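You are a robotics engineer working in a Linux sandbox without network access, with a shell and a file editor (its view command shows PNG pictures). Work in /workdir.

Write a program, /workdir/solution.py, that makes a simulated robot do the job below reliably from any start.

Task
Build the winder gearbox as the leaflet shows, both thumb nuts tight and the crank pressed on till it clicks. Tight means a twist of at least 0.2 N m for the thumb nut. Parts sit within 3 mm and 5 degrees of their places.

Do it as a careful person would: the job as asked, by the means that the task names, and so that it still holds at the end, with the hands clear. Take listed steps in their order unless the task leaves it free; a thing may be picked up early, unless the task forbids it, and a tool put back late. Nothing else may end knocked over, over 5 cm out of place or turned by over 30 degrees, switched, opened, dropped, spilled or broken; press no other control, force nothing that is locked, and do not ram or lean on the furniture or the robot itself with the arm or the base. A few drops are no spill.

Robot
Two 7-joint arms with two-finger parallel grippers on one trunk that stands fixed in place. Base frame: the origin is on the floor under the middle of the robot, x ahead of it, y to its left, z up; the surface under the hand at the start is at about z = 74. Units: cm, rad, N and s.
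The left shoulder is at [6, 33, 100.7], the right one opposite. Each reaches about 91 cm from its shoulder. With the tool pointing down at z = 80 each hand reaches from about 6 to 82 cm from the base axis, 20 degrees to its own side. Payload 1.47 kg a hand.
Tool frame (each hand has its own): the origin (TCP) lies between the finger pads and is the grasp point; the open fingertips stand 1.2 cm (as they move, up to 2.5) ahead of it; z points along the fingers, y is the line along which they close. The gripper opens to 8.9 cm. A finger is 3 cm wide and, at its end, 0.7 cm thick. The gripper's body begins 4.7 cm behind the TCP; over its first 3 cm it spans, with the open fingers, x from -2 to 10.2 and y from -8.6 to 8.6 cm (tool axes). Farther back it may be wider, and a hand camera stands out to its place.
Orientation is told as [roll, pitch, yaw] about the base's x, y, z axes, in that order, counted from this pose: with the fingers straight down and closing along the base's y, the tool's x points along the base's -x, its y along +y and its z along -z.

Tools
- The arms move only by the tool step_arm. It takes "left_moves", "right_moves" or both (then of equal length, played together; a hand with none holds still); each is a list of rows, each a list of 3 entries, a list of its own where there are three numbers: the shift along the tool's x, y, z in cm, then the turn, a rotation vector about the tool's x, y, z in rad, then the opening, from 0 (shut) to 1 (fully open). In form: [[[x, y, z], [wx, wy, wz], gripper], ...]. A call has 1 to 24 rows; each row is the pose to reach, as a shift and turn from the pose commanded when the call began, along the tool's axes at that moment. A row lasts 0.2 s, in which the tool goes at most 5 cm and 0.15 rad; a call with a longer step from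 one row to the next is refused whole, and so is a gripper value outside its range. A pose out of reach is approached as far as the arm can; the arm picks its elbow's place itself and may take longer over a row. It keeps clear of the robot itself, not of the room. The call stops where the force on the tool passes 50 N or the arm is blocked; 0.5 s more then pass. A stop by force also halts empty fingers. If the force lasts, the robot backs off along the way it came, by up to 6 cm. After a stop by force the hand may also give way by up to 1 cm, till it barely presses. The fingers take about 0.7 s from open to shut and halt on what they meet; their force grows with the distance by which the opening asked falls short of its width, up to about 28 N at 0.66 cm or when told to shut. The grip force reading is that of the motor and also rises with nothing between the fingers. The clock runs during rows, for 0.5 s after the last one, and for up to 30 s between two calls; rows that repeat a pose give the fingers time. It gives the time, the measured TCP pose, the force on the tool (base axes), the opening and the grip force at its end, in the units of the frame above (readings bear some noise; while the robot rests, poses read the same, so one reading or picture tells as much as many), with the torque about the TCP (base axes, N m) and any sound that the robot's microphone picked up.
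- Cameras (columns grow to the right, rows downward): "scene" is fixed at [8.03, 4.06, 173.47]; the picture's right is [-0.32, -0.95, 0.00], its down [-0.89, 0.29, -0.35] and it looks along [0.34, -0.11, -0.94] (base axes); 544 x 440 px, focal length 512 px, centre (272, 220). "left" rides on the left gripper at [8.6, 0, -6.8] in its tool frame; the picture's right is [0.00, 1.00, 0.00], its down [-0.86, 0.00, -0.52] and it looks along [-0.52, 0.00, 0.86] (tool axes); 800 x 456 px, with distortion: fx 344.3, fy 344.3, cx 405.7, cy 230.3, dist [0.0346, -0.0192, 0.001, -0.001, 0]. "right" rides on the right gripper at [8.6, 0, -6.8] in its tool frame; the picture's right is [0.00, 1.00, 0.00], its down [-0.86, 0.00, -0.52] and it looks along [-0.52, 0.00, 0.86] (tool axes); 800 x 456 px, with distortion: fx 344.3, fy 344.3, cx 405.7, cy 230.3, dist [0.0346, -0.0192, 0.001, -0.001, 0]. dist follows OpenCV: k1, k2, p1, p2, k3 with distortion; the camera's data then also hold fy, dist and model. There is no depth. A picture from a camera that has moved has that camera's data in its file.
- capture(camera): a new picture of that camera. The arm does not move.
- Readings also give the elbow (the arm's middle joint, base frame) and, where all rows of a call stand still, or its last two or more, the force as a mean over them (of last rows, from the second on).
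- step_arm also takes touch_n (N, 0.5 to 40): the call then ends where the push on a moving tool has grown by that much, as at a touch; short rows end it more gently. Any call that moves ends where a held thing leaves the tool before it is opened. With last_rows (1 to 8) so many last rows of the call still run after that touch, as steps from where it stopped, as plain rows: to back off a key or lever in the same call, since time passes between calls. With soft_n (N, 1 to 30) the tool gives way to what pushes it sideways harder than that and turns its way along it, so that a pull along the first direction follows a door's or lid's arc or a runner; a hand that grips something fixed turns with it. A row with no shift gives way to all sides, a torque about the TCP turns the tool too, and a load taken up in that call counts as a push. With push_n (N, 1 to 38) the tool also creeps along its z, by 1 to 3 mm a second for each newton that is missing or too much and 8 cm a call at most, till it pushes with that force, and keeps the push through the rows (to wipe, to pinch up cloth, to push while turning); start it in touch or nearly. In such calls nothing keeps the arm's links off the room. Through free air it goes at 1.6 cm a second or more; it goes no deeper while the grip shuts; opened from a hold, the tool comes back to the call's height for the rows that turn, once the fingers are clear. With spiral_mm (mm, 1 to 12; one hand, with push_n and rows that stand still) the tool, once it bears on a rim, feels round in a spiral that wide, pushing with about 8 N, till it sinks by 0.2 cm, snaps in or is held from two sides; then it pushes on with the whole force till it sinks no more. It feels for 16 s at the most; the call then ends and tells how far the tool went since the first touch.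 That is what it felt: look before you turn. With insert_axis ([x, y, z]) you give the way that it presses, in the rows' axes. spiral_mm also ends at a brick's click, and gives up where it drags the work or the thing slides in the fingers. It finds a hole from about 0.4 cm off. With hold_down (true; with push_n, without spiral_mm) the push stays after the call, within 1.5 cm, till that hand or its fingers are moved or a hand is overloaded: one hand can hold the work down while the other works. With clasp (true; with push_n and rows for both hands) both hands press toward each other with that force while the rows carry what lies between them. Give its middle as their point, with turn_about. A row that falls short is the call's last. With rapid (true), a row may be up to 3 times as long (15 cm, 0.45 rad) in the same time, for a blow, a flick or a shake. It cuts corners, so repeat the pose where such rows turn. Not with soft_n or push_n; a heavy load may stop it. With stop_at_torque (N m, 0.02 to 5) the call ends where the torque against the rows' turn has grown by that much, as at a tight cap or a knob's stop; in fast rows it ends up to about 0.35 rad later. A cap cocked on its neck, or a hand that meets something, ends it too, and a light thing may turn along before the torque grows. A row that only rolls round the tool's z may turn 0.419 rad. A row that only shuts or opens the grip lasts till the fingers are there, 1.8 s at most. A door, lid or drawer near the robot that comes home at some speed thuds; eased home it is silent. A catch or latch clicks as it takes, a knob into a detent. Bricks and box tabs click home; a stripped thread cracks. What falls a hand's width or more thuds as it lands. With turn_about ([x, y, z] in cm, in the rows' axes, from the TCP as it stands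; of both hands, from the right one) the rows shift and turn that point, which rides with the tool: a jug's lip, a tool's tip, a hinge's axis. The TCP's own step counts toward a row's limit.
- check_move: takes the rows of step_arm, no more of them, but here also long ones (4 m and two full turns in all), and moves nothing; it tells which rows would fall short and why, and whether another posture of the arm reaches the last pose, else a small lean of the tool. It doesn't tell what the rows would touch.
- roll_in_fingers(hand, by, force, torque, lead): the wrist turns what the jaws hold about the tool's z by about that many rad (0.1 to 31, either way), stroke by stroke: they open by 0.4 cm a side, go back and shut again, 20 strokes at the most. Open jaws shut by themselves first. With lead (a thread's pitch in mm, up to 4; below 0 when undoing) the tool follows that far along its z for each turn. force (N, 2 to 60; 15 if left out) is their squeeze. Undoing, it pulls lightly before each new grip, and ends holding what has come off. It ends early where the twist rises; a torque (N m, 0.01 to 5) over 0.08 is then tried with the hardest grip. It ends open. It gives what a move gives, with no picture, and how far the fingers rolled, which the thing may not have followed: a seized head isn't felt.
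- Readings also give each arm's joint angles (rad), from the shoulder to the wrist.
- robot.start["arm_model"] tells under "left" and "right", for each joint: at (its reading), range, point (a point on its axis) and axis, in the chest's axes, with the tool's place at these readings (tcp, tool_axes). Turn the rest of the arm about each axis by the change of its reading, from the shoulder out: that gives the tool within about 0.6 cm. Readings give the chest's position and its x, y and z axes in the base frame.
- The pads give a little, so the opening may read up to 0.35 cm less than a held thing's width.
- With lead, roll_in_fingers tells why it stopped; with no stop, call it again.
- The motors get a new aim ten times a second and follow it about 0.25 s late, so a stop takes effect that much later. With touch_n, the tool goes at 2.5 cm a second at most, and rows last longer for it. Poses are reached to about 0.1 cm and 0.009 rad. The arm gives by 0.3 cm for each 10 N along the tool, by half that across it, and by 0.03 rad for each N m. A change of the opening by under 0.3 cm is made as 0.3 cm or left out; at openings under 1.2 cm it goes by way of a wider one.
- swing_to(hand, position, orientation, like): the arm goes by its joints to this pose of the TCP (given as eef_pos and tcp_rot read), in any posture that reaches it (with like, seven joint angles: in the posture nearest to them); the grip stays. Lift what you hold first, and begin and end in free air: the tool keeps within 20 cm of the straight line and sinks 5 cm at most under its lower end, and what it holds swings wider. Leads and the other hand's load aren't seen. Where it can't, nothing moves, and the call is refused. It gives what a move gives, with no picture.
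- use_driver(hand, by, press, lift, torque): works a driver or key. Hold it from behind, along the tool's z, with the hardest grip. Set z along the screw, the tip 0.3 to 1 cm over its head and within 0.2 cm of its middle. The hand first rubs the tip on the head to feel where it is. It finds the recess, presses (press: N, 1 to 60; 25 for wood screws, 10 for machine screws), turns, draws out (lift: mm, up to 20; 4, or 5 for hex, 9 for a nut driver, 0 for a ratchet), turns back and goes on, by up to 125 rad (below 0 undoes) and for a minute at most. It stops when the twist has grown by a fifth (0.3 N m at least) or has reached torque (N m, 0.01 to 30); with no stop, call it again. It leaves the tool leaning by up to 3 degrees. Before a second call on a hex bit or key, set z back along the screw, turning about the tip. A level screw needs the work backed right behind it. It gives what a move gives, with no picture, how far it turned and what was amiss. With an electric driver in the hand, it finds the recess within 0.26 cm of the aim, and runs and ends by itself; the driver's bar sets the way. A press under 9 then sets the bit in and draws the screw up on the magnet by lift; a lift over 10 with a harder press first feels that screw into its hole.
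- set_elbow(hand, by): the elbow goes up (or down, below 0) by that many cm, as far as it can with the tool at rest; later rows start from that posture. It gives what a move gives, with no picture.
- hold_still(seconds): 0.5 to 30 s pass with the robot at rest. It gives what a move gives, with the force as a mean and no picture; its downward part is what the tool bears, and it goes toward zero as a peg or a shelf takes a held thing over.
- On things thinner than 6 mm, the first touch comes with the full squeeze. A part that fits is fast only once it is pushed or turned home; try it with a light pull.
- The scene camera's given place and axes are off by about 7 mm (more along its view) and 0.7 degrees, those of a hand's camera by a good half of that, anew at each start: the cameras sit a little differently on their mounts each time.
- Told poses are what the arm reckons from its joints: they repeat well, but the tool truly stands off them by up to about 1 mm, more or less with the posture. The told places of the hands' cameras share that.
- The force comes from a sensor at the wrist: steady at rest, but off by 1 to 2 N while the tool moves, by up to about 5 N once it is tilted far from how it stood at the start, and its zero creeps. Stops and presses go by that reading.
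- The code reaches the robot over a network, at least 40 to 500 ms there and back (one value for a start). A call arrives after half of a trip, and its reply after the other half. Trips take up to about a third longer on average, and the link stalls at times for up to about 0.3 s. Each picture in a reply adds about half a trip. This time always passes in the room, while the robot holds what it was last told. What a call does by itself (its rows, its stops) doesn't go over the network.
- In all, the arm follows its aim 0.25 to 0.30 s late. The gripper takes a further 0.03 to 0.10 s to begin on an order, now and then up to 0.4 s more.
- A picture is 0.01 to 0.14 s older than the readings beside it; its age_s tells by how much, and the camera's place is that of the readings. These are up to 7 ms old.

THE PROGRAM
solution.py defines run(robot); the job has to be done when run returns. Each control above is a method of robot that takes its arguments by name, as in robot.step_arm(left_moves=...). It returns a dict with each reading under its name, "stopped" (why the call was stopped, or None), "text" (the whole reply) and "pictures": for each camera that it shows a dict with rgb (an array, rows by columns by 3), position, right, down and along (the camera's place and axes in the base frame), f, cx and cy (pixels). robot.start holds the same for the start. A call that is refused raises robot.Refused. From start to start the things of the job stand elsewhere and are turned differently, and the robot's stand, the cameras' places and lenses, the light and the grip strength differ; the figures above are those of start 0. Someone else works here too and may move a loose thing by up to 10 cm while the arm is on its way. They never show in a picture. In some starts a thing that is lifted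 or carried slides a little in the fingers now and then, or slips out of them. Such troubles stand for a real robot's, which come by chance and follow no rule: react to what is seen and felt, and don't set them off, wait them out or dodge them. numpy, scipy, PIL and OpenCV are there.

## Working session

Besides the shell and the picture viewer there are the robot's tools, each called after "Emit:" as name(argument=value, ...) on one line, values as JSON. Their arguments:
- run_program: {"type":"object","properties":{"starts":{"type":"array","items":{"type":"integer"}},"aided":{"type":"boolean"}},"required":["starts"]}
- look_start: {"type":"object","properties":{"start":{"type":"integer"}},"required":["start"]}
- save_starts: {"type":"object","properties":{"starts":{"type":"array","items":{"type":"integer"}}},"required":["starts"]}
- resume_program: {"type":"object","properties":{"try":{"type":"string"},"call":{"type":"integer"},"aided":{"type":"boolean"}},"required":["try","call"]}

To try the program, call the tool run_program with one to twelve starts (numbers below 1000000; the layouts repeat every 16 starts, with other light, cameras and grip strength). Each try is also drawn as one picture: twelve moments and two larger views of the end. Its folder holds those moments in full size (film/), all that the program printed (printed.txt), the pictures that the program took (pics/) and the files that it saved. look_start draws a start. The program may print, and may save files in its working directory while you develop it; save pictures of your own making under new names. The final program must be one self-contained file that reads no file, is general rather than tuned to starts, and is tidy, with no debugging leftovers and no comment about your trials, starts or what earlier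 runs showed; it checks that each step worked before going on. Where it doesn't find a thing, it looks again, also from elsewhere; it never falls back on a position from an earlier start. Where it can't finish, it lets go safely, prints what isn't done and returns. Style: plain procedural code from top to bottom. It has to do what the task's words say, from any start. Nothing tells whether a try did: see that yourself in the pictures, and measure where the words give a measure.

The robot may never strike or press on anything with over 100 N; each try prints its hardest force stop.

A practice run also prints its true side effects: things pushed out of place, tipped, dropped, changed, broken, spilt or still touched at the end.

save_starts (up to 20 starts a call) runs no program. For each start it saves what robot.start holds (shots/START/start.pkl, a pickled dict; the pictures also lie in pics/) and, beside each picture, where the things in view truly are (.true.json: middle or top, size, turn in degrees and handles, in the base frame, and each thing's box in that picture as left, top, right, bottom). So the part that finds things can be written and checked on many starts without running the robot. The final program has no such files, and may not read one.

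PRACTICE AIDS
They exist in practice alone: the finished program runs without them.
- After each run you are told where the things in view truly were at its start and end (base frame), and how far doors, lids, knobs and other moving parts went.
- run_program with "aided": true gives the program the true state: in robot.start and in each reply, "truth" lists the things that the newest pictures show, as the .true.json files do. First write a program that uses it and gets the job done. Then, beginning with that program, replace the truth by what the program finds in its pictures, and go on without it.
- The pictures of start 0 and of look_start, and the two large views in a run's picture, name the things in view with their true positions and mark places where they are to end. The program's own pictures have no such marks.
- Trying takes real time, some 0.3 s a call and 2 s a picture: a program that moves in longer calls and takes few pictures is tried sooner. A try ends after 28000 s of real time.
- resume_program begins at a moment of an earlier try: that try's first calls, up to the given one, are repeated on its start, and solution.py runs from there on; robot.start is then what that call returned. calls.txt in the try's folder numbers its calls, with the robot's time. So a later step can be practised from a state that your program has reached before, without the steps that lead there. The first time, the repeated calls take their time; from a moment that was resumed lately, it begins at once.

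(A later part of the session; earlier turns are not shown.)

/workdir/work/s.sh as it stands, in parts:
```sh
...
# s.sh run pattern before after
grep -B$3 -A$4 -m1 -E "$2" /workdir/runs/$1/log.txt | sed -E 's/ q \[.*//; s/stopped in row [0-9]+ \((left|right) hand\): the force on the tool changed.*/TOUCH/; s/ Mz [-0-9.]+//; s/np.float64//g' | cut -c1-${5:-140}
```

```bash
cd /workdir; for s in 32 34 37 40; do echo "=== $s"; awk '/CHECKPOINT 14/{f=1} f' runs/032_start$s/log.txt | awk '/FIT crank/{g=1} g' | grep -vE "view|fit crank|held was" | head -17 | sed -E 's/ +q \[.*//' | cut -c1-250; done; for s in 33 36 42 43; do echo "=== $s"; grep -B4 -A7 -E "heard: .*(snap|click)" runs/032_start$s/log.txt | sed -E 's/ +q \[.*//' | cut -c1-250; done
```

```text
=== 32
FIT crank [-3.63  0.    8.  ] right
  #500 1018s swin r [41.56, -2.71, 87.34] [-0.003, 0.0, -1.573] F [-0.1, 0.4, -0.1] Mz -0.01 w 2.01
   held now [-0.616  0.008  2.935] [-0.019 -0.    -1.   ] 3.141
   base moves [0.003 0.058] 0.0038
  #502 1019s step r [48.57, -2.51, 87.33] [0.003, -0.016, -1.562] F [-0.5, -0.1, -0.2] Mz 0.0 w 2.01
  #503 1021s step r [48.51, -2.57, 86.57] [0.004, -0.021, -1.562] F [-0.2, 0.3, 0.1] Mz 0.0 w 2.01 {'touch_n': 4}
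   goal [48.55  -2.553 84.923]
  #504 1023s step r [48.61, -2.51, 85.99] [0.004, -0.021, -1.562] F [-0.2, 0.4, 0.3] Mz 0.0 w 2.01 {'touch_n': 3} stopped in row 8 (right hand): the force on the tool changed by as much as was asked
  #505 1029s step r [48.56, -2.49, 85.01] [0.002, -0.021, -1.562] F [-1.2, -0.4, 2.7] Mz -0.02 w 2.01 {'push_n': 3.5}
  #506 1032s step r [48.62, -2.51, 85.0] [0.002, -0.019, -1.564] F [-5.7, -4.0, 17.9] Mz -0.05 w 2.01 {'touch_n': 24}
  #507 1032s step r [48.63, -2.51, 85.0] [0.002, -0.019, -1.564] F [-5.6, -4.0, 17.8] Mz -0.05 w 2.01
  #508 1034s step r [48.59, -2.52, 85.03] [0.0, -0.019, -1.562] F [-0.2, 0.3, 0.3] Mz 0.0 w 3.32
  #509 1035s step r [48.59, -2.52, 86.62] [0.002, -0.019, -1.562] F [-0.3, 0.5, 0.1] Mz -0.01 w 3.32
  #510 1036s step r [48.6, -2.52, 86.62] [0.002, -0.019, -1.562] F [-0.2, 0.6, 0.1] Mz 0.0 w 0.0
  #511 1037s step r [48.53, -3.19, 86.61] [-0.002, 0.002, -1.56] F [-0.3, 0.6, -0.1] Mz -0.02 w 0.0
  #512 1038s step r [48.52, -3.24, 87.09] [-0.002, 0.0, -1.562] F [-0.1, 0.3, -0.1] Mz 0.0 w 0.0 {'touch_n': 4}
  #513 1040s step r [48.57, -3.17, 86.59] [-0.002, 0.0, -1.562] F [-0.1, 0.7, 0.4] Mz -0.01 w 0.0 {'touch_n': 3} stopped in row 8 (right hand): the force on the tool changed by as much as was asked
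=== 34
FIT crank [-3.63  0.    8.  ] right
  #474 1129s swin r [37.44, -15.69, 81.3] [-0.059, -0.574, 2.636] F [0.3, 1.3, 0.0] Mz 0.12 w 1.99
  #475 1132s swin r [51.43, -12.88, 87.4] [-0.002, 0.004, -1.567] F [-0.1, 1.5, 0.1] Mz 0.01 w 1.99
   held now [-0.618 -0.028  2.958] [ 0.004 -0.    -1.   ] -3.14
   base moves [-0.036  0.014] 0.0001
  #477 1134s step r [58.42, -12.71, 87.28] [-0.003, 0.003, -1.569] F [0.4, 1.1, 0.3] Mz 0.02 w 1.99
  #478 1136s step r [58.45, -12.7, 86.63] [-0.002, 0.003, -1.569] F [0.5, 1.3, 0.3] Mz 0.03 w 1.99 {'touch_n': 4}
   goal [ 58.426 -12.707  84.96 ]
  #479 1138s step r [58.5, -12.68, 85.96] [-0.002, 0.004, -1.567] F [-0.2, 1.3, 0.9] Mz 0.02 w 1.99 {'touch_n': 3} stopped in row 9 (right hand): the force on the tool changed by as much as was asked
  #480 1144s step r [58.43, -12.72, 85.03] [0.0, 0.004, -1.567] F [1.0, 1.3, 2.5] Mz 0.02 w 1.99 {'push_n': 3.5}
  #481 1147s step r [58.53, -12.67, 85.0] [0.002, 0.003, -1.569] F [-4.5, -1.2, 16.7] Mz -0.01 w 1.99 {'touch_n': 24}
  #482 1148s step r [58.54, -12.68, 85.0] [0.002, 0.003, -1.569] F [-4.5, -1.3, 16.6] Mz 0.0 w 1.99
  #483 1150s step r [58.49, -12.69, 85.02] [0.0, 0.003, -1.567] F [0.5, 1.2, 0.3] Mz 0.02 w 3.33
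  #484 1152s step r [58.45, -12.69, 86.68] [0.0, 0.002, -1.567] F [0.1, 1.4, 0.4] Mz 0.03 w 3.33
  #485 1153s step r [58.46, -12.67, 86.7] [0.0, 0.003, -1.567] F [0.1, 1.0, 0.4] Mz 0.02 w 0.0
  #486 1154s step r [58.35, -13.3, 86.62] [0.0, 0.003, -1.569] F [0.4, 1.4, 0.4] Mz 0.03 w 0.0
  #487 1155s step r [58.34, -13.3, 87.09] [0.0, 0.003, -1.567] F [0.1, 1.3, 0.3] Mz 0.03 w 0.0 {'touch_n': 4}
=== 37
FIT crank [-3.63  0.    8.  ] right
  #396 897s swin r [41.47, -2.94, 87.49] [0.004, 0.002, -1.572] F [0.3, -0.1, 0.2] Mz 0.0 w 1.99
   held now [-0.683  0.035  3.215] [ 0.044 -0.    -0.999] -3.141
   base moves [0.   0.01] 0.0015
  #398 898s step r [48.47, -2.83, 87.68] [0.002, 0.044, -1.569] F [0.3, 0.0, 0.3] Mz -0.01 w 1.99
  #399 900s step r [48.47, -2.84, 86.93] [0.002, 0.044, -1.569] F [0.2, 0.2, 0.2] Mz 0.0 w 1.99 {'touch_n': 4}
   goal [48.416 -2.889 85.242]
  #400 903s step r [48.48, -2.87, 85.4] [0.002, 0.044, -1.569] F [0.4, -0.7, 0.5] Mz 0.0 w 1.99 {'touch_n': 3}
  #401 906s step r [48.5, -2.84, 85.2] [0.002, 0.046, -1.571] F [-2.3, -2.4, 12.5] Mz -0.01 w 1.99 {'touch_n': 24}
  #402 907s step r [48.43, -2.9, 85.24] [0.003, 0.046, -1.569] F [0.6, 0.4, 1.1] Mz 0.0 w 1.99
  #403 908s step r [48.42, -2.91, 85.24] [0.002, 0.044, -1.569] F [0.3, 0.0, 0.4] Mz 0.0 w 3.29
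  #404 909s step r [48.42, -2.9, 87.65] [0.004, 0.045, -1.569] F [0.4, 0.0, 0.3] Mz -0.01 w 3.29
  #405 910s step r [48.43, -2.9, 87.64] [0.002, 0.045, -1.569] F [0.1, 0.2, 0.4] Mz 0.0 w 0.0
  #406 911s step r [48.49, -3.46, 87.65] [0.004, 0.002, -1.569] F [0.1, -0.1, 0.3] Mz -0.01 w 0.0
  #407 912s step r [48.45, -3.42, 87.13] [0.004, 0.002, -1.569] F [0.4, 0.2, 0.1] Mz -0.01 w 0.0 {'touch_n': 4}
  #408 914s step r [48.46, -3.41, 86.53] [0.004, 0.002, -1.569] F [0.2, 0.3, 0.8] Mz -0.01 w 0.0 {'touch_n': 3} stopped in row 7 (right hand): the force on the tool changed by as much as was asked
  #409 919s step r [48.68, -3.34, 86.42] [0.009, 0.002, -1.571] F [-6.2, -5.8, 25.7] Mz 0.0 w 0.0 {'touch_n': 28}  heard: snap
=== 40
FIT crank [-3.63  0.    8.  ] right
  #377 859s swin r [51.5, -2.84, 87.47] [-0.002, 0.0, -1.572] F [-0.1, -1.1, -1.7] Mz -0.01 w 2.0
   held now [-0.574 -0.045  3.141] [ 0.017 -0.    -1.   ] -3.14
   base moves [0.05  0.055] -0.0024
  #379 861s step r [58.59, -2.79, 87.51] [-0.002, 0.021, -1.571] F [-0.3, -0.8, -1.0] Mz 0.0 w 2.0
  #380 862s step r [58.61, -2.83, 86.81] [-0.002, 0.019, -1.571] F [-0.3, -1.0, -1.4] Mz 0.0 w 2.0 {'touch_n': 4}
   goal [58.604 -2.814 85.151]
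  #381 865s step r [58.59, -2.84, 86.0] [-0.002, 0.019, -1.571] F [0.0, -1.0, -1.5] Mz 0.0 w 2.0 {'touch_n': 3} stopped in row 9 (right hand): the force on the tool changed by as much as was asked
  #382 870s step r [58.59, -2.81, 85.15] [-0.002, 0.016, -1.572] F [-2.2, -2.8, 2.8] Mz -0.01 w 2.0 {'push_n': 3.5}
  #383 873s step r [58.63, -2.79, 85.12] [0.0, 0.016, -1.572] F [-7.6, -5.9, 14.5] Mz -0.03 w 2.0 {'touch_n': 24}
  #384 874s step r [58.61, -2.8, 85.14] [0.0, 0.016, -1.572] F [-2.4, -3.0, 2.7] Mz -0.01 w 2.0
  #385 875s step r [58.6, -2.8, 85.14] [0.0, 0.016, -1.571] F [-0.1, -0.8, -1.1] Mz 0.0 w 3.31
  #386 876s step r [58.62, -2.82, 87.38] [0.0, 0.016, -1.571] F [-0.2, -0.9, -1.5] Mz 0.01 w 3.31
  #387 878s step r [58.62, -2.83, 87.4] [0.0, 0.016, -1.571] F [-0.2, -1.0, -1.4] Mz 0.01 w 0.0
  #388 878s step r [58.59, -3.38, 87.34] [-0.004, 0.004, -1.572] F [0.0, -0.7, -1.2] Mz 0.01 w 0.0
  #389 879s step r [58.59, -3.36, 86.85] [-0.004, 0.004, -1.571] F [0.2, -0.9, -1.1] Mz 0.01 w 0.0 {'touch_n': 4}
  #390 882s step r [58.64, -3.3, 86.55] [-0.004, 0.004, -1.571] F [-0.1, -1.0, -0.3] Mz 0.01 w 0.0 {'touch_n': 3} stopped in row 7 (right hand): the force on the tool changed by as much as was asked
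=== 33
  #468 985s step r [58.5, -8.17, 86.73] [0.002, 0.117, -1.574] F [0.6, 0.1, 0.0] Mz 0.03 w 0.0
  #469 986s step r [58.44, -8.32, 86.64] [-0.003, 0.04, -1.576] F [0.4, 0.0, 0.0] Mz 0.02 w 0.0  stopped in row 2 (right hand): the held thing left the tool
  #470 987s step r [58.45, -8.26, 87.1] [-0.002, 0.04, -1.576] F [0.5, 0.4, 0.0] Mz 0.02 w 0.0 {'touch_n': 4}
  #471 989s step r [58.52, -8.28, 86.62] [-0.003, 0.038, -1.576] F [0.5, 0.0, 0.4] Mz 0.03 w 0.0 {'touch_n': 3} stopped in row 7 (right hand): the force on the tool changed by as much as was asked
  #472 994s step r [58.6, -8.31, 86.47] [0.002, 0.037, -1.576] F [-8.5, -4.6, 24.4] Mz 0.03 w 0.0 {'touch_n': 28}  heard: snap
  #473 995s step r [58.5, -8.3, 86.5] [0.0, 0.039, -1.576] F [-0.3, -0.6, 6.1] Mz 0.01 w 0.0
  #474 996s step r [58.46, -8.27, 86.46] [0.0, 0.005, -1.576] F [0.3, 0.2, 5.7] Mz 0.02 w 0.0
  #475 997s step r [58.39, -8.37, 86.65] [-0.004, 0.003, -1.576] F [0.7, 0.3, -0.1] Mz 0.01 w 0.0 {'touch_n': 4}
  #476 998s step r [58.46, -8.38, 86.47] [-0.004, 0.003, -1.576] F [0.2, 0.3, 0.3] Mz 0.02 w 0.0 {'touch_n': 3} stopped in row 5 (right hand): the force on the tool changed by as much as was asked
  #477 999s step r [58.42, -8.27, 86.78] [-0.004, 0.003, -1.576] F [0.7, 0.2, 0.0] Mz 0.02 w 0.0
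>> The gearbox is built: both thumb nuts are tight and the crank has clicked.
  #478 1002s swin r [47.66, -21.98, 104.59] [-0.101, -0.016, -3.133] F [0.8, 0.7, 0.0] Mz 0.03 w 0.0
=== 36
  #491 1043s step r [53.43, -13.03, 86.66] [-0.002, -0.029, -1.585] F [0.6, 0.4, -0.6] Mz 0.01 w 0.0
  #492 1044s step r [53.37, -13.33, 86.68] [0.004, 0.0, -1.583] F [0.6, 0.5, -0.7] Mz 0.01 w 0.0
  #493 1045s step r [53.36, -13.37, 87.08] [0.005, 0.0, -1.583] F [0.7, 0.6, -0.7] Mz 0.01 w 0.0 {'touch_n': 4}
  #494 1047s step r [53.41, -13.36, 86.61] [0.004, -0.002, -1.583] F [0.8, 0.4, -0.2] Mz 0.02 w 0.0 {'touch_n': 3} stopped in row 7 (right hand): the force on the tool changed by as much as was asked
  #495 1052s step r [53.63, -13.4, 86.47] [0.012, -0.005, -1.585] F [-6.3, -4.9, 23.8] Mz 0.02 w 0.0 {'touch_n': 28}  heard: snap
  #496 1053s step r [53.5, -13.35, 86.47] [0.009, -0.003, -1.585] F [0.3, -0.9, 6.3] Mz 0.01 w 0.0
  #497 1054s step r [53.43, -13.38, 86.48] [0.004, 0.0, -1.585] F [0.9, -0.4, 5.5] Mz 0.01 w 0.0
  #498 1055s step r [53.25, -13.44, 86.7] [-0.009, 0.007, -1.583] F [0.6, 0.4, -0.4] Mz 0.02 w 0.0 {'touch_n': 4}
  #499 1056s step r [53.3, -13.42, 86.5] [-0.009, 0.005, -1.583] F [0.6, 0.5, 0.0] Mz 0.01 w 0.0 {'touch_n': 3} stopped in row 5 (right hand): the force on the tool changed by as much as was asked
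  #500 1057s step r [53.22, -13.4, 86.79] [-0.009, 0.007, -1.583] F [0.5, 0.8, -0.4] Mz 0.01 w 0.0
>> The gearbox is built: both thumb nuts are tight and the crank has clicked.
  #501 1060s swin r [44.87, -23.75, 102.99] [-0.059, -0.01, -3.142] F [0.3, 0.6, -0.6] Mz 0.02 w 0.0
=== 42
  #499 1188s step r [53.38, -3.07, 86.58] [0.0, -0.04, -1.571] F [0.8, 0.4, 1.0] Mz -0.03 w 0.0
  #500 1189s step r [53.3, -3.32, 86.6] [0.004, 0.002, -1.569] F [0.8, 0.7, 0.4] Mz -0.03 w 0.0
  #501 1190s step r [53.4, -3.45, 87.14] [0.004, 0.002, -1.569] F [0.6, 0.1, 0.9] Mz -0.03 w 0.0 {'touch_n': 4}
  #502 1193s step r [53.41, -3.43, 86.53] [0.004, 0.002, -1.569] F [0.9, 0.5, 1.7] Mz -0.02 w 0.0 {'touch_n': 3} stopped in row 7 (right hand): the force on the tool changed by as much as was asked
  #503 1198s step r [53.62, -3.47, 86.38] [0.01, 0.002, -1.571] F [-4.9, -5.2, 24.2] Mz -0.02 w 0.0 {'touch_n': 28}  heard: snap
  #504 1199s step r [53.48, -3.44, 86.4] [0.005, 0.0, -1.569] F [0.2, -0.8, 6.4] Mz -0.02 w 0.0
  #505 1200s step r [53.42, -3.42, 86.44] [-0.002, 0.002, -1.573] F [1.4, -0.7, 5.6] Mz -0.03 w 0.0
  #506 1202s step r [53.24, -3.42, 86.79] [-0.007, 0.002, -1.571] F [0.1, 0.4, 0.5] Mz -0.03 w 0.0 {'touch_n': 4}
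  #507 1204s step r [53.34, -3.38, 86.43] [-0.007, 0.002, -1.571] F [1.1, 0.5, 1.3] Mz -0.02 w 0.0 {'touch_n': 3} stopped in row 7 (right hand): the force on the tool changed by as much as was asked
  #508 1205s step r [53.28, -3.34, 86.84] [-0.005, 0.003, -1.569] F [0.7, 0.5, 0.9] Mz -0.02 w 0.0
>> The gearbox is built: both thumb nuts are tight and the crank has clicked.
  #509 1208s swin r [44.7, -17.7, 109.99] [-0.101, -0.023, -3.13] F [0.9, 0.3, 0.9] Mz -0.01 w 0.0
=== 43
  #626 1301s step r [63.33, -2.9, 86.35] [0.0, -0.068, -1.566] F [0.5, 0.0, -0.4] Mz 0.02 w 1.95
  #627 1302s step r [63.44, -3.25, 86.54] [0.003, 0.003, -1.564] F [-0.9, 1.4, 1.9] Mz 0.01 w 1.95
  #628 1303s step r [63.41, -3.29, 87.09] [0.003, 0.005, -1.564] F [0.0, 2.0, -1.5] Mz 0.02 w 1.95 {'touch_n': 4}
  #629 1305s step r [63.5, -3.31, 87.0] [0.003, 0.007, -1.564] F [-0.3, 1.0, -1.3] Mz 0.02 w 1.95 {'touch_n': 3} stopped in row 5 (right hand): the force on the tool changed by as much as was asked
  #630 1310s step r [63.53, -3.15, 86.31] [0.005, 0.012, -1.562] F [-5.4, 0.2, 17.4] Mz 0.01 w 1.95 {'touch_n': 28}  heard: snap
  #631 1312s step r [63.49, -3.2, 86.33] [0.005, 0.012, -1.562] F [-0.6, 2.4, 0.8] Mz 0.03 w 1.95
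  #632 1312s step r [63.42, -3.2, 86.3] [0.005, 0.0, -1.56] F [1.6, 5.1, -0.1] Mz 0.04 w 1.95
  #633 1314s step r [63.41, -3.24, 86.46] [0.005, 0.002, -1.559] F [0.8, 2.6, 0.7] Mz 0.02 w 1.95 {'touch_n': 4} stopped in row 2 (right hand): the force on the tool changed by as much as was asked
  #634 1315s step r [63.4, -3.24, 86.34] [0.004, 0.0, -1.562] F [0.6, 3.9, -1.4] Mz 0.01 w 1.95 {'touch_n': 3} stopped in row 5 (right hand): the force on the tool changed by as much as was asked
  #635 1316s step r [63.41, -3.26, 86.79] [0.004, -0.002, -1.56] F [2.1, 5.1, -3.1] Mz 0.02 w 1.95
>> The gearbox is built: both thumb nuts are tight and the crank has clicked.
  #636 1317s swin r [63.32, -3.67, 87.78] [0.009, -0.005, -1.567] F [0.2, -0.5, 3.8] Mz 0.02 w 0.0  stopped (right hand): the held thing left the tool
```

```bash
cd /workdir; awk '/CHECKPOINT 14/{f=1} f' runs/032_start41/log.txt | grep -vE "^  view" | sed -E 's/ +q \[.*//; s/: the force on the tool changed by as much as was asked//' | cut -c1-200 | head -130
```

```text
CHECKPOINT 14 call 377
PICK crank [45.039 31.157 75.144] [-1.    -0.02  -0.024] -1.55 left hand over (4.2, 0, 3.9) 0.9 -3.12 [0. 0. 0.]
  #378 1010s swin r [33.03, -32.98, 104.03] [-0.004, 0.0, 1.569] F [0.0, 0.5, 0.1] Mz 0.0 w 1.24
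  #379 1012s step l [33.0, 40.02, 103.98] [0.0, -0.002, -1.571] F [-0.3, 0.4, -0.7] Mz 0.01 w 2.83
  #380 1014s swin l [41.26, 26.89, 87.83] [0.004, -0.002, -3.12] F [-0.4, 0.3, -0.5] Mz 0.01 w 2.83
   at [44.981 31.079 75.072] [-1.    -0.014 -0.019] -1.555
  #382 1016s step l [41.12, 26.79, 80.01] [0.003, 0.003, -3.128] F [-0.3, 0.2, -0.3] Mz 0.01 w 2.83
   at [44.979 31.092 75.008] [-1.    -0.018 -0.022] -1.551
  #384 1018s step l [41.18, 26.8, 78.99] [0.003, 0.003, -3.128] F [-0.3, 0.3, -0.4] Mz 0.01 w 2.83
  #385 1022s step l [41.19, 26.78, 76.65] [0.003, 0.003, -3.128] F [-0.5, 0.2, -0.5] Mz 0.01 w 2.83 {'touch_n': 3.5}
  #386 1023s step l [41.18, 26.78, 76.64] [0.003, 0.003, -3.128] F [-0.5, 0.4, -0.3] Mz 0.01 w 1.48
  #387 1025s step l [41.16, 26.8, 85.21] [0.003, 0.003, -3.128] F [-0.4, 0.3, -0.8] Mz 0.01 w 1.48
HAND OVER
   held was [ 3.883 -4.193  1.619] [-1.     0.     0.021] 1.57 tool-aim [0.05  0.047 0.018]
     fit crank 0.2 [ 3.946 -4.208  1.619] [-1.     0.001  0.021] 1.568
     fit crank 0.47 [ 4.052 -3.843  2.401] [-0.99  -0.085 -0.117] 1.662
     fit crank 0.19 [ 4.149 -4.267  0.862] [-0.99   0.02   0.138] 1.543
     fit crank 0.19 [ 3.985 -4.232  1.32 ] [-0.997  0.011  0.075] 1.556
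     fit crank 0.41 [ 4.103 -3.853  2.237] [-0.992 -0.082 -0.095] 1.659
     fit crank 0.09 [ 3.955 -4.219 -0.467] [-0.906  0.007  0.424] 1.539
     fit crank 0.41 [ 4.091 -3.822  2.299] [-0.99  -0.087 -0.112] 1.666
     fit crank 0.56 [ 3.945 -3.947  2.395] [-0.994 -0.107 -0.004] 1.678
     fit crank 0.19 [ 4.191 -4.261  0.798] [-0.989  0.016  0.146] 1.546
     fit crank 0.53 [ 3.921 -3.92   2.461] [-0.993 -0.116 -0.009] 1.688
     fit crank 0.18 [ 4.134 -4.27   0.786] [-0.988  0.021  0.153] 1.54
     fit crank 0.32 [ 3.955 -4.043  3.326] [-0.901 -0.051 -0.431] 1.65
     fit crank 0.57 [ 3.894 -3.949  2.507] [-0.993 -0.114 -0.001] 1.685
     fit crank 0.56 [ 3.896 -3.943  2.452] [-0.993 -0.113  0.023] 1.683
     fit crank 0.45 [ 3.873 -4.148  2.63 ] [-1.    -0.002 -0.021] 1.574
     fit crank 0.16 [ 3.444 -4.195  1.353] [-0.929  0.006  0.369] 1.544
     fit crank 0.35 [ 3.613 -3.934  3.833] [-0.925 -0.085 -0.371] 1.682
   held now [ 3.894 -3.949  2.507] [-0.993 -0.114 -0.001] 1.685
  #389 1028s step r [33.03, -32.98, 103.99] [0.0, 0.002, 1.572] F [-0.2, 0.7, 0.3] Mz 0.0 w 3.31
  #390 1031s swin l [42.08, 9.93, 85.08] [-0.215, -1.07, -1.835] F [-0.3, 0.4, -0.6] Mz 0.08 w 0.0  stopped (left hand): the held thing left the tool
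>> Trouble: the crank has slipped out of the fingers.
  #391 1032s step l [42.06, 9.95, 90.88] [-0.213, -1.068, -1.833] F [0.2, 0.2, -0.7] Mz 0.02 w 0.0
SEARCH ['crank']
  #392 1035s swin l [42.08, 9.96, 92.97] [0.0, 0.0, -1.573] F [-0.3, 0.0, -1.0] Mz 0.02 w 0.0
  #394 1038s swin l [30.27, 1.27, 93.3] [-0.426, 0.511, 3.026] F [-0.5, 0.4, -0.7] Mz -0.07 w 0.0
  #396 1043s swin l [42.12, 9.91, 93.03] [0.0, -0.002, 1.571] F [-0.6, 0.4, -0.7] Mz 0.02 w 0.0
   candidates crank [65, 66, 67] [(0.85, 37.3, 10.0, 75.1, 0.96), (0.5, 37.3, 10.1, 75.2, -0.07)]
PICK crank [35.545  9.885 74.314] [0.284 0.037 0.958] 0.059 left fit (0, 0, 0.5) 3.4 1.37 [-0.038  0.288  0.   ]
  #398 1047s step l [42.09, 9.89, 93.03] [0.0, -0.004, 1.571] F [-0.5, 0.4, -0.5] Mz 0.02 w 3.29
  #399 1048s swin l [39.42, 9.93, 87.81] [0.271, 0.092, 1.382] F [-0.7, 0.2, -0.3] Mz 0.03 w 3.29
   at [35.599  9.847 74.317] [0.271 0.018 0.962] 0.057
  #401 1051s step l [37.89, 9.55, 82.65] [0.265, 0.071, 1.375] F [-0.2, 0.1, -0.7] Mz 0.03 w 3.29
   at [35.57   9.854 74.277] [0.283 0.024 0.959] 0.06
  #403 1053s step l [37.67, 9.51, 81.64] [0.274, 0.075, 1.377] F [-0.5, 0.1, -0.5] Mz 0.03 w 3.29
  #404 1057s step l [36.76, 9.43, 78.51] [0.273, 0.075, 1.377] F [-0.3, 0.0, 0.3] Mz 0.03 w 3.29 {'touch_n': 3.5} stopped in row 16 (left hand)
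>> Trouble: the fingers met something at the crank.
  #405 1059s step l [38.41, 9.61, 84.34] [0.278, 0.078, 1.379] F [-0.5, 0.5, -0.3] Mz 0.04 w 3.29
  #406 1061s step l [38.42, 9.63, 87.53] [0.278, 0.078, 1.379] F [-0.4, 0.3, -0.9] Mz 0.03 w 3.29
PICK crank [35.57   9.854 74.277] [0.283 0.024 0.959] 0.06 left fit (0, 0, 0.5) 3.6 0.85 [-0.024  0.287  0.   ]
  #407 1062s step l [38.44, 9.62, 87.53] [0.278, 0.078, 1.379] F [-0.3, 0.2, -0.6] Mz 0.03 w 3.29
  #408 1064s swin l [39.25, 9.78, 87.88] [0.204, 0.208, 0.864] F [-0.5, 0.3, -0.4] Mz 0.04 w 3.29
   at [35.583  9.869 74.321] [0.262 0.018 0.965] 0.056
  #410 1066s step l [37.56, 9.64, 82.79] [0.187, 0.189, 0.862] F [-0.4, 0.5, -0.1] Mz 0.05 w 3.29
   at [35.569  9.839 74.338] [0.278 0.03  0.96 ] 0.061
  #412 1068s step l [37.38, 9.73, 81.74] [0.194, 0.206, 0.864] F [-0.4, 0.1, -0.7] Mz 0.03 w 3.29
  #413 1073s step l [36.48, 9.54, 78.54] [0.187, 0.206, 0.86] F [-0.6, -0.4, 1.1] Mz 0.02 w 3.29 {'touch_n': 3.5} stopped in row 16 (left hand)
>> Trouble: the fingers met something at the crank.
  #414 1075s step l [38.12, 9.83, 84.34] [0.194, 0.209, 0.867] F [-0.2, 0.4, -1.1] Mz 0.04 w 3.29
  #415 1077s step l [38.11, 9.82, 87.49] [0.194, 0.207, 0.867] F [-0.6, 0.4, -0.1] Mz 0.04 w 3.29
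PICK crank [35.569  9.839 74.338] [0.278 0.03  0.96 ] 0.061 left fit (0, 0, 0.5) 3.8 0.32 [-0.03   0.282  0.   ]
  #416 1078s step l [38.1, 9.8, 87.49] [0.194, 0.21, 0.866] F [-0.5, 0.3, -0.4] Mz 0.03 w 3.29
  #417 1080s swin l [39.03, 10.08, 88.0] [0.063, 0.279, 0.337] F [-0.3, 0.2, -0.7] Mz 0.04 w 3.29
   at [35.58   9.872 74.302] [ 0.216 -0.028  0.976] 0.072
  #419 1083s step l [36.96, 9.43, 82.8] [0.101, 0.197, 0.339] F [-0.3, 0.5, -0.6] Mz 0.03 w 3.29
   at [35.554  9.857 74.269] [ 0.292 -0.016  0.956] 0.075
  #421 1085s step l [37.33, 9.58, 81.72] [0.117, 0.275, 0.347] F [-0.2, 0.1, -0.4] Mz 0.04 w 3.29
  #422 1090s step l [36.01, 9.64, 77.3] [0.117, 0.275, 0.347] F [-0.2, 0.3, -0.5] Mz 0.04 w 3.29 {'touch_n': 3.5}
  #423 1091s step l [36.0, 9.64, 77.29] [0.117, 0.275, 0.347] F [0.1, 0.1, -0.4] Mz 0.03 w 1.99
  #424 1093s step l [36.03, 9.67, 85.81] [0.117, 0.274, 0.347] F [0.1, 0.1, -0.8] Mz 0.03 w 1.99
FIT crank [-3.63  0.    8.  ] left
  #425 1097s swin l [41.84, 3.79, 86.62] [0.054, -0.138, 2.648] F [0.1, 0.1, -0.5] Mz 0.01 w 1.99
  #426 1101s swin l [46.44, -2.92, 87.4] [0.004, 0.003, -1.314] F [-0.3, 0.3, -0.8] Mz 0.02 w 1.99
   held was [-0.494  0.     3.016] [ 0. -0. -1.] -2.88 tool-aim [ 0.089  0.061 -0.015]
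     fit crank 0.37 [-0.181 -0.013  3.016] [ 0.  0. -1.] -2.88
     fit crank 0.36 [-0.262 -0.013  3.108] [ 0.004  0.    -1.   ] -2.88
     fit crank 0.36 [-0.255 -0.017  3.1  ] [ 0.014  0.    -1.   ] -2.88
     fit crank 0.36 [-0.353 -0.022  3.284] [-0.047  0.    -0.999] -2.88
     fit crank 0.37 [-0.262 -0.018  3.064] [ 0.065  0.    -0.998] -2.879
     fit crank 0.11 [-0.213  0.141  2.939] [-0.145  0.    -0.989] -2.877
     fit crank 0.38 [-0.21  -0.018  2.891] [ 0.202  0.    -0.979] -2.875
     fit crank 0.38 [-0.446 -0.024  3.407] [-0.05  -0.    -0.999] -2.88
     fit crank 0.36 [-0.464 -0.024  3.461] [-0.082  0.    -0.997] -2.879
     fit crank 0.37 [-0.352 -0.02   3.196] [ 0.048 -0.    -0.999] -2.88
     fit crank 0.36 [-0.52  -0.022  3.647] [-0.189  0.    -0.982] -2.875
     fit crank 0.39 [-0.344 -0.021  3.132] [ 0.111  0.    -0.994] -2.878
     fit crank 0.38 [-0.458 -0.025  3.394] [-0.019  0.    -1.   ] -2.88
     fit crank 0.35 [-0.581 -0.026  3.647] [-0.116  0.    -0.993] -2.878
     fit crank 0.38 [-0.521 -0.023  3.495] [-0.041  0.    -0.999] -2.88
     fit crank 0.29 [-0.913 -0.076  4.332] [-0.343  0.    -0.939] -2.864
     fit crank 0.32 [-0.501 -0.012  3.257] [ 0.208  0.    -0.978] -2.874
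>> Trouble: the crank does not sit in the fingers as it should.
FIT crank [-3.63  0.    8.  ] left
  #428 1104s swin l [46.43, -2.91, 87.42] [0.004, 0.003, -1.314] F [-0.5, 0.4, -0.7] Mz 0.02 w 1.99
   held was [-0.494  0.     3.016] [ 0. -0. -1.] -2.88 tool-aim [ 0.086  0.058 -0.014]
     fit crank 0.39 [-0.179 -0.012  3.016] [ 0.  0. -1.] -2.88
     fit crank 0.35 [-0.18  -0.006  2.989] [ 0.029  0.    -1.   ] -2.88
     fit crank 0.38 [-0.234 -0.011  3.048] [ 0.045  0.    -0.999] -2.88
     fit crank 0.38 [-0.288 -0.013  3.178] [-0.023  0.    -1.   ] -2.88
     fit crank 0.38 [-0.246 -0.014  3.036] [ 0.074  0.    -0.997] -2.879
     fit crank 0.39 [-0.225 -0.004  3.134] [-0.058  0.    -0.998] -2.88
     fit crank 0.38 [-0.289 -0.016  3.026] [ 0.16  -0.    -0.987] -2.877
     fit crank 0.39 [-0.442 -0.02   3.403] [-0.048  0.    -0.999] -2.88
     fit crank 0.35 [-0.482 -0.022  3.497] [-0.091  0.    -0.996] -2.879
     fit crank 0.4 [-0.407 -0.018  3.301] [ 0.014  0.    -1.   ] -2.88
     fit crank 0.35 [-0.522 -0.021  3.651] [-0.189  0.    -0.982] -2.875
     fit crank 0.39 [-0.344 -0.017  3.111] [ 0.139 -0.    -0.99 ] -2.877
     fit crank 0.36 [-0.523 -0.021  3.516] [-0.058 -0.    -0.998] -2.88
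     fit crank 0.39 [-0.575 -0.021  3.652] [-0.126  0.    -0.992] -2.878
     fit crank 0.38 [-0.516 -0.02   3.472] [-0.021 -0.    -1.   ] -2.88
     fit crank 0.34 [-0.639 -0.02   3.841] [-0.225  0.    -0.974] -2.873
     fit crank 0.38 [-0.482 -0.019  3.298] [ 0.132 -0.    -0.991] -2.878
>> Trouble: the crank does not sit in the fingers as it should.
FIT crank [-3.63  0.    8.  ] left
  #430 1106s swin l [46.43, -2.91, 87.42] [0.004, 0.003, -1.314] F [-0.2, 0.2, -0.2] Mz 0.02 w 1.99
   held was [-0.494  0.     3.016] [ 0. -0. -1.] -2.88 tool-aim [ 0.083  0.056 -0.014]
     fit crank 0.38 [-0.176 -0.007  3.016] [ 0.  0. -1.] -2.88
     fit crank 0.36 [-0.3   -0.01   3.155] [ 0.004  0.    -1.   ] -2.88
     fit crank 0.37 [-0.242 -0.01   3.078] [ 0.027  0.    -1.   ] -2.88
     fit crank 0.39 [-0.212  0.012  3.144] [-0.077  0.    -0.997] -2.879
     fit crank 0.37 [-0.159 -0.003  2.892] [ 0.12   0.    -0.993] -2.878
     fit crank 0.37 [-0.213  0.002  3.147] [-0.082  0.    -0.997] -2.879
     fit crank 0.37 [-0.293 -0.014  3.056] [ 0.133 -0.    -0.991] -2.878
     fit crank 0.37 [-0.44  -0.017  3.404] [-0.047  0.    -0.999] -2.88
     fit crank 0.37 [-0.428 -0.018  3.398] [-0.059  0.    -0.998] -2.88
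     fit crank 0.37 [-0.327 -0.015  3.16 ] [ 0.059  0.    -0.998] -2.88
     fit crank 0.39 [-0.51  -0.018  3.62 ] [-0.178  0.    -0.984] -2.876
```

```bash
cd /workdir; cat work/dev.py work/t_sp.py | head -120
```

```text
import glob,pickle,json,time
for _f in sorted(glob.glob('/workdir/src/*.py')): exec(compile(open(_f).read(),_f,'exec'),globals())
np.set_printoptions(precision=3,suppress=True,linewidth=200)
def corr(c): return frame(c[:3],turn(c[3:]))
def pkl_view(f,hand,c):
    d=pickle.load(open(f,'rb')); l=d['last']
    tool=frame(l[hand+'_eef_pos'],Rotation.from_euler('xyz',l[hand+'_tcp_rot']).as_matrix()@FINGERS_DOWN)
    return make_view(d['pic'],corr(c),1,tool,l[hand+'_grip_width'])
def overlay(view,items,size=260,zoom=3,centre=None,blockers=()):
    hid=hidden_mask(view,blockers); ms=[match_outline(view,k,T,hid,2)+[T] for k,T in items]
    if centre is None: 
        k,T=items[0]; centre=project(view,apply(T,np.vstack(PIECES[k]).mean(0) if k in PIECES else np.zeros(3)))
    o=np.array(centre)-size/2
    M=np.array([[zoom,0,-o[0]*zoom],[0,zoom,-o[1]*zoom]])
    im=cv2.warpAffine((view['rgb'][:,:,::-1]**0.8*255).astype(np.uint8),M,(int(size*zoom),int(size*zoom)),flags=cv2.INTER_CUBIC)
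    for pts,n,e,f,T in ms:
        px=project(view,apply(T,pts)); ok=f&(np.abs(((px-e)*n).sum(1))<1)
        for p,k in zip(px,ok): cv2.circle(im,tuple(((p-o)*zoom*8).astype(int)),6,(0,255,0) if k else (255,0,255),-1,cv2.LINE_AA,3)
    return im
def grid(ims,cols,name='/workdir/work/m.png'):
    ims=list(ims)
    while len(ims)%cols: ims.append(ims[0]*0)
    cv2.imwrite(name,np.vstack([np.hstack(ims[k:k+cols]) for k in range(0,len(ims),cols)]))
def survey_views(d):
    return {h:[make_view(p,np.eye(4),1,T,w) for hh,p,T,w in pickle.load(open(d+'/survey.pkl','rb')) if hh==h] for h in HANDS}
NAMES={'ball bearing':'bearing','spacer tube':'spacer','bearing plate':'plate'}
def truth(n):
    out=[]
    for f in glob.glob(f'/workdir/shots/{n%16}/pics/*.true.json'):
        d=json.load(open(f))
        for t in (d if isinstance(d,list) else d['things']):
            k=NAMES.get(t['name'],t['name'])
            if 'centre' in t and not any(k==o[0] and np.linalg.norm(o[1]-t['centre'])<0.3 for o in out): out.append((k,np.array(t['centre']),t.get('tilt'),t.get('yaw')))
    return out
def box_centre(k,T):
    P=np.vstack(BULK[k]); return apply(T,(P.min(0)+P.max(0))/2)
def load_view(d,k,C=None,B=None):
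    hand,p,c,b,T,w=pickle.load(open(f'{d}/v{k:03d}.pkl','rb')); p['rgb']=cv2.imdecode(p['rgb'],1)
    v=make_view(p,c if C is None else C[hand],b if B is None else B[hand],T,w); v['hand']=hand; v['id']=k; return v
def load_ck(d,name):
    s,calls,nv=pickle.load(open(f'{d}/ck_{name}.pkl','rb')); state.update(s); return nv
def all_views(d):
    n=load_ck(d,'survey'); return [load_view(d,k,state['correction'],state['balance']) for k in range(1,n+1)]
exec(open('/workdir/work/dev.py').read())
def views_of(d,ck='0'):
    n=load_ck(d,ck); return [load_view(d,k,state['correction'],state['balance']) for k in range(1,n+1)]
def crops(vs,p,count=4,size=110,zoom=2,maps=None):
    p=np.array(p,float); c=[v for v in vs if in_picture(v,project(v,p),25) and (p-v['pose'][:3,3])@v['pose'][:3,2]>3 and sample(hidden_mask(v),project(v,p)[None])[0,]==0]
    c=sorted(c,key=lambda v:np.linalg.norm(v['pose'][:3,3]-p))[:count]; out=[]
    for v in c:
        o=project(v,p)-size/2; M=np.array([[zoom,0,-o[0]*zoom],[0,zoom,-o[1]*zoom]])
        src=(v['rgb'][:,:,::-1].clip(0,1)**0.8*255).astype(np.uint8) if maps is None else cv2.cvtColor((maps(v).clip(0,1)*255).astype(np.uint8),cv2.COLOR_GRAY2BGR)
        im=cv2.warpAffine(src,M,(size*zoom,size*zoom),flags=cv2.INTER_CUBIC); cv2.putText(im,str(v['id']),(2,14),0,0.5,(0,255,255)); out.append(im)
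    while len(out)<count: out.append(np.zeros((size*zoom,size*zoom,3),np.uint8))
    return out
if __name__=='__main__':
  ims=[]
  for run,ps in (('024_start14',[(46.5,18.1,76),(69.7,-0.35,75.2)]),('024_start12',[(59.8,24.3,76.3),(60.1,12.4,74.6)])):
    vs=views_of('/workdir/runs/'+run)
    for p in ps: ims+=crops(vs,p,3)+crops(vs,p,3,maps=lambda v:patch_map(v,'white'))
    state['parts']=[p for p in state['parts'] if p['kind']!='spacer']
    for T,s in find_parts(vs,'spacer',5,free_place_test()): print(run,box_centre('spacer',T),round(T[2,2],2),round(s,2))
  grid(ims,6)
```

```bash
cd /workdir; for s in 32 33 34 35 36 37 39 40 41 42 43; do echo "=== $s"; awk '/CHECKPOINT 14/{f=1} f' runs/032_start$s/log.txt | grep -E "PICK|HAND OVER|PUT DOWN|held was|held now|FIT|>>|^  view" | awk '/^  view/{v=$2; next} /held was/{print "    v" v, $0; next} {print}' | sed -E 's/tool-aim.*//' | cut -c1-150 | head -16; done
```

```text
=== 32
PICK crank [35.162 29.862 74.972] [-0.998  0.067 -0.006] -1.638 left hand over (4.2, 0, 3.9) 0.7 3.07 [0. 0. 0.]
HAND OVER
    v95    held was [ 3.887 -4.195  1.697] [-1.     0.     0.022] 1.57 
   held now [ 3.907 -4.228  1.685] [-1.    -0.003  0.021] 1.573
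    v96    held was [ 3.907 -4.228  1.685] [-1.    -0.003  0.021] 1.573 
   held now [ 3.889 -4.248  1.712] [-1.    -0.001  0.017] 1.571
FIT crank [-3.63  0.    8.  ] right
    v98    held was [-0.531  0.     2.989] [ 0. -0. -1.] 3.141 
   held now [-0.616  0.008  2.935] [-0.019 -0.    -1.   ] 3.141
>> The gearbox is built: both thumb nuts are tight and the crank has clicked.
=== 33
PICK crank [49.146 -4.729 74.781] [-0.99   0.135 -0.03 ] -1.706 right hand over (4.2, 0, 3.9) 1.6 3.01 [0. 0. 0.]
HAND OVER
    v69    held was [ 3.906 -4.195  1.83 ] [-1.    -0.     0.024] 1.57 
   held now [ 4.005 -4.22   1.778] [-1.    -0.002  0.014] 1.572
    v70    held was [ 4.005 -4.22   1.778] [-1.    -0.002  0.014] 1.572 
   held now [ 3.969 -4.235  1.833] [-1.    -0.     0.009] 1.571
FIT crank [-3.63  0.    8.  ] left
    v72    held was [-0.502  0.     3.038] [-0. -0. -1.] 3.141 
   held now [-0.495  0.007  3.134] [-0.04  -0.    -0.999] 3.141
>> Trouble: the crank is 0.2 cm off its height.
PICK crank [58.495 -8.287 82.2  ] [0. 0. 1.] -1.576 right fit (0, 0, 0.5) 8.7 2.09 [-0.  0.  0.]
>> Trouble: the fingers met something at the crank.
PICK crank [58.365 -8.176 81.82 ] [-0.02  -0.022  1.   ] -1.587 right fit (0, 0, 0.5) 9.0 2.6 [ 0.022 -0.02   0.   ]
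>> Trouble: the fingers met something at the crank.
PICK crank [58.415 -8.373 82.134] [ 0.02  -0.006  1.   ] -1.584 right fit (0, 0, 0.5) 9.0 1.56 [0.006 0.02  0.   ]
FIT crank [-3.63  0.    8.  ] right
=== 34
PICK crank [37.701 -2.39  75.093] [ 0.808 -0.589 -0.007] 0.942 left hand over (4.2, 0, 3.9) 1.4 2.51 [0. 0. 0.]
HAND OVER
    v79    held was [-3.909  4.192  1.783] [ 0.999  0.    -0.034] -1.569 
   held now [-3.901  4.217  1.776] [ 1.    -0.012 -0.005] -1.582
    v80    held was [-3.901  4.217  1.776] [ 1.    -0.012 -0.005] -1.582 
   held now [-3.892  4.223  1.77 ] [ 1.    -0.011 -0.005] -1.582
FIT crank [-3.63  0.    8.  ] right
    v82    held was [-0.496  0.     3.008] [ 0.002 -0.    -1.   ] -3.141 
   held now [-0.618 -0.028  2.958] [ 0.004 -0.    -1.   ] -3.14
>> The gearbox is built: both thumb nuts are tight and the crank has clicked.
=== 35
PICK crank [48.294 32.708 75.08 ] [-0.999  0.027 -0.027] -1.597 left hand over (4.2, 0, 3.9) 1.1 3.11 [0. 0. 0.]
HAND OVER
    v80    held was [ 3.905 -4.193  1.609] [-1.     0.     0.021] 1.57 
   held now [ 3.941 -4.184  1.622] [-1.    -0.009  0.015] 1.579
    v81    held was [ 3.941 -4.184  1.622] [-1.    -0.009  0.015] 1.579 
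   held now [ 3.996 -4.055  2.452] [-0.996 -0.07  -0.06 ] 1.644
FIT crank [-3.63  0.    8.  ] right
    v83    held was [-0.513  0.     2.991] [ 0.002 -0.    -1.   ] 3.14 
   held now [0.57  0.169 1.914] [-0.294  0.001 -0.956] 3.138
>> Trouble: the crank is 0.2 cm off its height.
PICK crank [58.503 -3.284 82.2  ] [ 0. -0.  1.] -1.57 right fit (0, 0, 0.5) 8.6 -1.31 [0. 0. 0.]
>> Trouble: the crank is not where it was.
PICK crank [69.062  2.827 75.   ] [ 0.976 -0.219  0.001] -1.791 right hand over (4.2, 0, 3.9) 3.9 2.92 [-0.055 -0.244  0.   ]
>> Trouble: the crank is not where it was.
PICK crank [69.042  2.816 75.002] [ 0.976 -0.219 -0.001] -1.792 left put down (0, 0, 0.99) 13.2 -1.79 [0. 0. 0.]
>> Trouble: the crank is not where it was.
=== 36
PICK crank [70.279  0.771 75.058] [-0.98  -0.196 -0.012] -1.373 right hand over (4.2, 0, 3.9) 2.2 -2.94 [0. 0. 0.]
HAND OVER
    v75    held was [ 3.868 -4.191  1.592] [-1.     0.     0.028] 1.569 
   held now [ 3.947 -4.152  1.672] [-1.    -0.012  0.012] 1.582
    v76    held was [ 3.947 -4.152  1.672] [-1.    -0.012  0.012] 1.582 
   held now [ 3.879 -4.196  1.809] [-1.    -0.005 -0.016] 1.576
FIT crank [-3.63  0.    8.  ] left
    v78    held was [-0.517  0.     3.025] [ 0.001 -0.    -1.   ] -3.141 
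   held now [-0.421  0.002  3.054] [-0.062 -0.    -0.998] -3.141
>> Trouble: the crank is 0.2 cm off its height.
PICK crank [ 53.338 -13.423  82.2  ] [ 0. -0.  1.] -1.583 right fit (0, 0, 0.5) 8.4 2.08 [0. 0. 0.]
>> Trouble: the fingers met something at the crank.
PICK crank [ 53.229 -13.41   81.997] [ 0.002 -0.017  1.   ] -1.588 right fit (0, 0, 0.5) 8.6 1.55 [0.017 0.002 0.   ]
FIT crank [-3.63  0.    8.  ] right
    v83    held was [-0.513  0.     3.027] [ 0.002  0.    -1.   ] -0.0 
   held now [-0.3    0.035  2.903] [-0.028 -0.    -1.   ] -0.001
=== 37
PICK crank [46.715 13.235 75.269] [ 0.294 -0.956  0.013] 0.297 left hand over (4.2, 0, 3.9) 5.0 -1.27 [0. 0. 0.]
HAND OVER
    v64    held was [ 3.901 -4.194  1.544] [-1.    0.    0.03] 1.569 
   held now [ 3.936 -4.166  1.508] [-1.    -0.001  0.018] 1.571
    v65    held was [ 3.936 -4.166  1.508] [-1.    -0.001  0.018] 1.571 
   held now [ 3.89  -4.207  1.562] [-1.     0.006  0.005] 1.565
FIT crank [-3.63  0.    8.  ] right
    v67    held was [-0.527  0.     3.034] [ 0.002 -0.    -1.   ] -3.141 
   held now [-0.683  0.035  3.215] [ 0.044 -0.    -0.999] -3.141
>> The gearbox is built: both thumb nuts are tight and the crank has clicked.
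=== 39
PICK crank [50.576  3.545 75.012] [ 0.89  -0.455 -0.008] 1.099 left hand over (4.2, 0, 3.9) 1.7 2.67 [0. 0. 0.]
HAND OVER
    v86    held was [-3.903  4.191  1.71 ] [ 1.    -0.    -0.017] -1.57 
   held now [-3.952  4.277  1.723] [ 1.    -0.012 -0.012] -1.582
    v87    held was [-3.952  4.277  1.723] [ 1.    -0.012 -0.012] -1.582 
   held now [-3.934  4.266  1.711] [ 1.   -0.01 -0.01] -1.58
>> Trouble: the right camera does not find the crank in the other hand.
HAND OVER
    v89    held was [-3.934  4.266  1.711] [ 1.   -0.01 -0.01] -1.58 
   held now [-3.947  4.275  1.715] [ 1.    -0.011 -0.006] -1.582
    v90    held was [-3.947  4.275  1.715] [ 1.    -0.011 -0.006] -1.582 
   held now [-3.936  4.269  1.706] [ 1.    -0.011 -0.008] -1.581
>> Trouble: the right camera does not find the crank in the other hand.
PUT DOWN
    v92    held was [-3.936  4.269  1.706] [ 1.    -0.011 -0.008] -1.581 
   held now [-4.045  4.252  1.722] [ 1.    -0.004  0.01 ] -1.576
=== 40
PICK crank [64.704 33.505 75.158] [-0.    -1.    -0.007] -0.0 left hand over (4.2, 0, 3.9) 1.3 -1.57 [0. 0. 0.]
HAND OVER
    v61    held was [ 3.907 -4.194  1.602] [-1.     0.     0.021] 1.57 
   held now [ 3.897 -4.231  1.543] [-1.     0.001  0.014] 1.569
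    v62    held was [ 3.897 -4.231  1.543] [-1.     0.001  0.014] 1.569 
   held now [ 3.874 -4.247  1.591] [-1.     0.003  0.   ] 1.568
FIT crank [-3.63  0.    8.  ] right
    v64    held was [-0.489  0.     3.029] [-0.001  0.    -1.   ] -3.141 
   held now [-0.574 -0.045  3.141] [ 0.017 -0.    -1.   ] -3.14
>> The gearbox is built: both thumb nuts are tight and the crank has clicked.
=== 41
PICK crank [45.039 31.157 75.144] [-1.    -0.02  -0.024] -1.55 left hand over (4.2, 0, 3.9) 0.9 -3.12 [0. 0. 0.]
HAND OVER
    v64    held was [ 3.883 -4.193  1.619] [-1.     0.     0.021] 1.57 
   held now [ 3.894 -3.949  2.507] [-0.993 -0.114 -0.001] 1.685
>> Trouble: the crank has slipped out of the fingers.
PICK crank [35.545  9.885 74.314] [0.284 0.037 0.958] 0.059 left fit (0, 0, 0.5) 3.4 1.37 [-0.038  0.288  0.   ]
>> Trouble: the fingers met something at the crank.
PICK crank [35.57   9.854 74.277] [0.283 0.024 0.959] 0.06 left fit (0, 0, 0.5) 3.6 0.85 [-0.024  0.287  0.   ]
>> Trouble: the fingers met something at the crank.
PICK crank [35.569  9.839 74.338] [0.278 0.03  0.96 ] 0.061 left fit (0, 0, 0.5) 3.8 0.32 [-0.03   0.282  0.   ]
FIT crank [-3.63  0.    8.  ] left
    v74    held was [-0.494  0.     3.016] [ 0. -0. -1.] -2.88 
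>> Trouble: the crank does not sit in the fingers as it should.
FIT crank [-3.63  0.    8.  ] left
    v75    held was [-0.494  0.     3.016] [ 0. -0. -1.] -2.88 
>> Trouble: the crank does not sit in the fingers as it should.
=== 42
PICK crank [56.315 23.669 75.266] [-0.953  0.304  0.008] -1.881 left hand over (4.2, 0, 3.9) 5.3 2.83 [0. 0. 0.]
>> Trouble: the fingers met something at the crank.
PICK crank [56.347 23.645 75.312] [-0.95   0.31  -0.024] -1.885 left put down (0, 0, 0.99) 16.1 -1.89 [0. 0. 0.]
PUT DOWN
    v71    held was [0.004 0.99  1.677] [-0. -1.  0.] 3.142 
   held now [0.028 1.025 1.697] [-0.017 -1.     0.   ] 3.125
PICK crank [43.783  1.404 75.   ] [-0.951  0.309  0.   ] -1.885 right hand over (4.2, 0, 3.9) 0.2 2.83 [0. 0. 0.]
HAND OVER
    v74    held was [ 3.899 -4.192  1.351] [-1.     0.     0.026] 1.569 
   held now [ 3.925 -4.179  1.402] [-1.     0.001  0.012] 1.569
    v75    held was [ 3.925 -4.179  1.402] [-1.     0.001  0.012] 1.569 
   held now [ 3.896 -4.197  1.479] [-1.     0.001 -0.002] 1.57
FIT crank [-3.63  0.    8.  ] left
    v77    held was [-0.499  0.     3.017] [-0.  0. -1.] -3.14 
   held now [-0.516  0.069  3.1  ] [-0.017 -0.    -1.   ] -3.14
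>> Trouble: the crank is 0.2 cm off its height.
=== 43
PICK crank [48.233 26.925 75.088] [0.743 0.669 0.003] 2.304 left hand over (4.2, 0, 3.9) 0.6 -2.41 [0. 0. 0.]
HAND OVER
    v73    held was [-3.909  4.19   1.722] [ 1.    -0.    -0.031] -1.569 
   held now [-3.791  4.237  1.63 ] [ 1.    -0.025 -0.008] -1.595
    v74    held was [-3.791  4.237  1.63 ] [ 1.    -0.025 -0.008] -1.595 
   held now [-3.835  4.307  1.702] [ 1.    -0.028 -0.006] -1.598
>> Trouble: the right hand has no clear way.
HAND OVER
    v75    held was [-3.835  4.307  1.702] [ 1.    -0.028 -0.006] -1.598 
   held now [-3.83   4.259  1.465] [ 1.    -0.009  0.023] -1.581
    v76    held was [-3.83   4.259  1.465] [ 1.    -0.009  0.023] -1.581 
   held now [-3.931  4.29   1.529] [0.999 0.003 0.038] -1.57
FIT crank [-3.63  0.    8.  ] right
    v78    held was [-0.506  0.     3.024] [-0.001  0.    -1.   ] -3.142 
   held now [-0.74  -0.044  3.204] [-0.008 -0.    -1.   ] -3.14
>> Trouble: the crank is 0.2 cm off its height.
```

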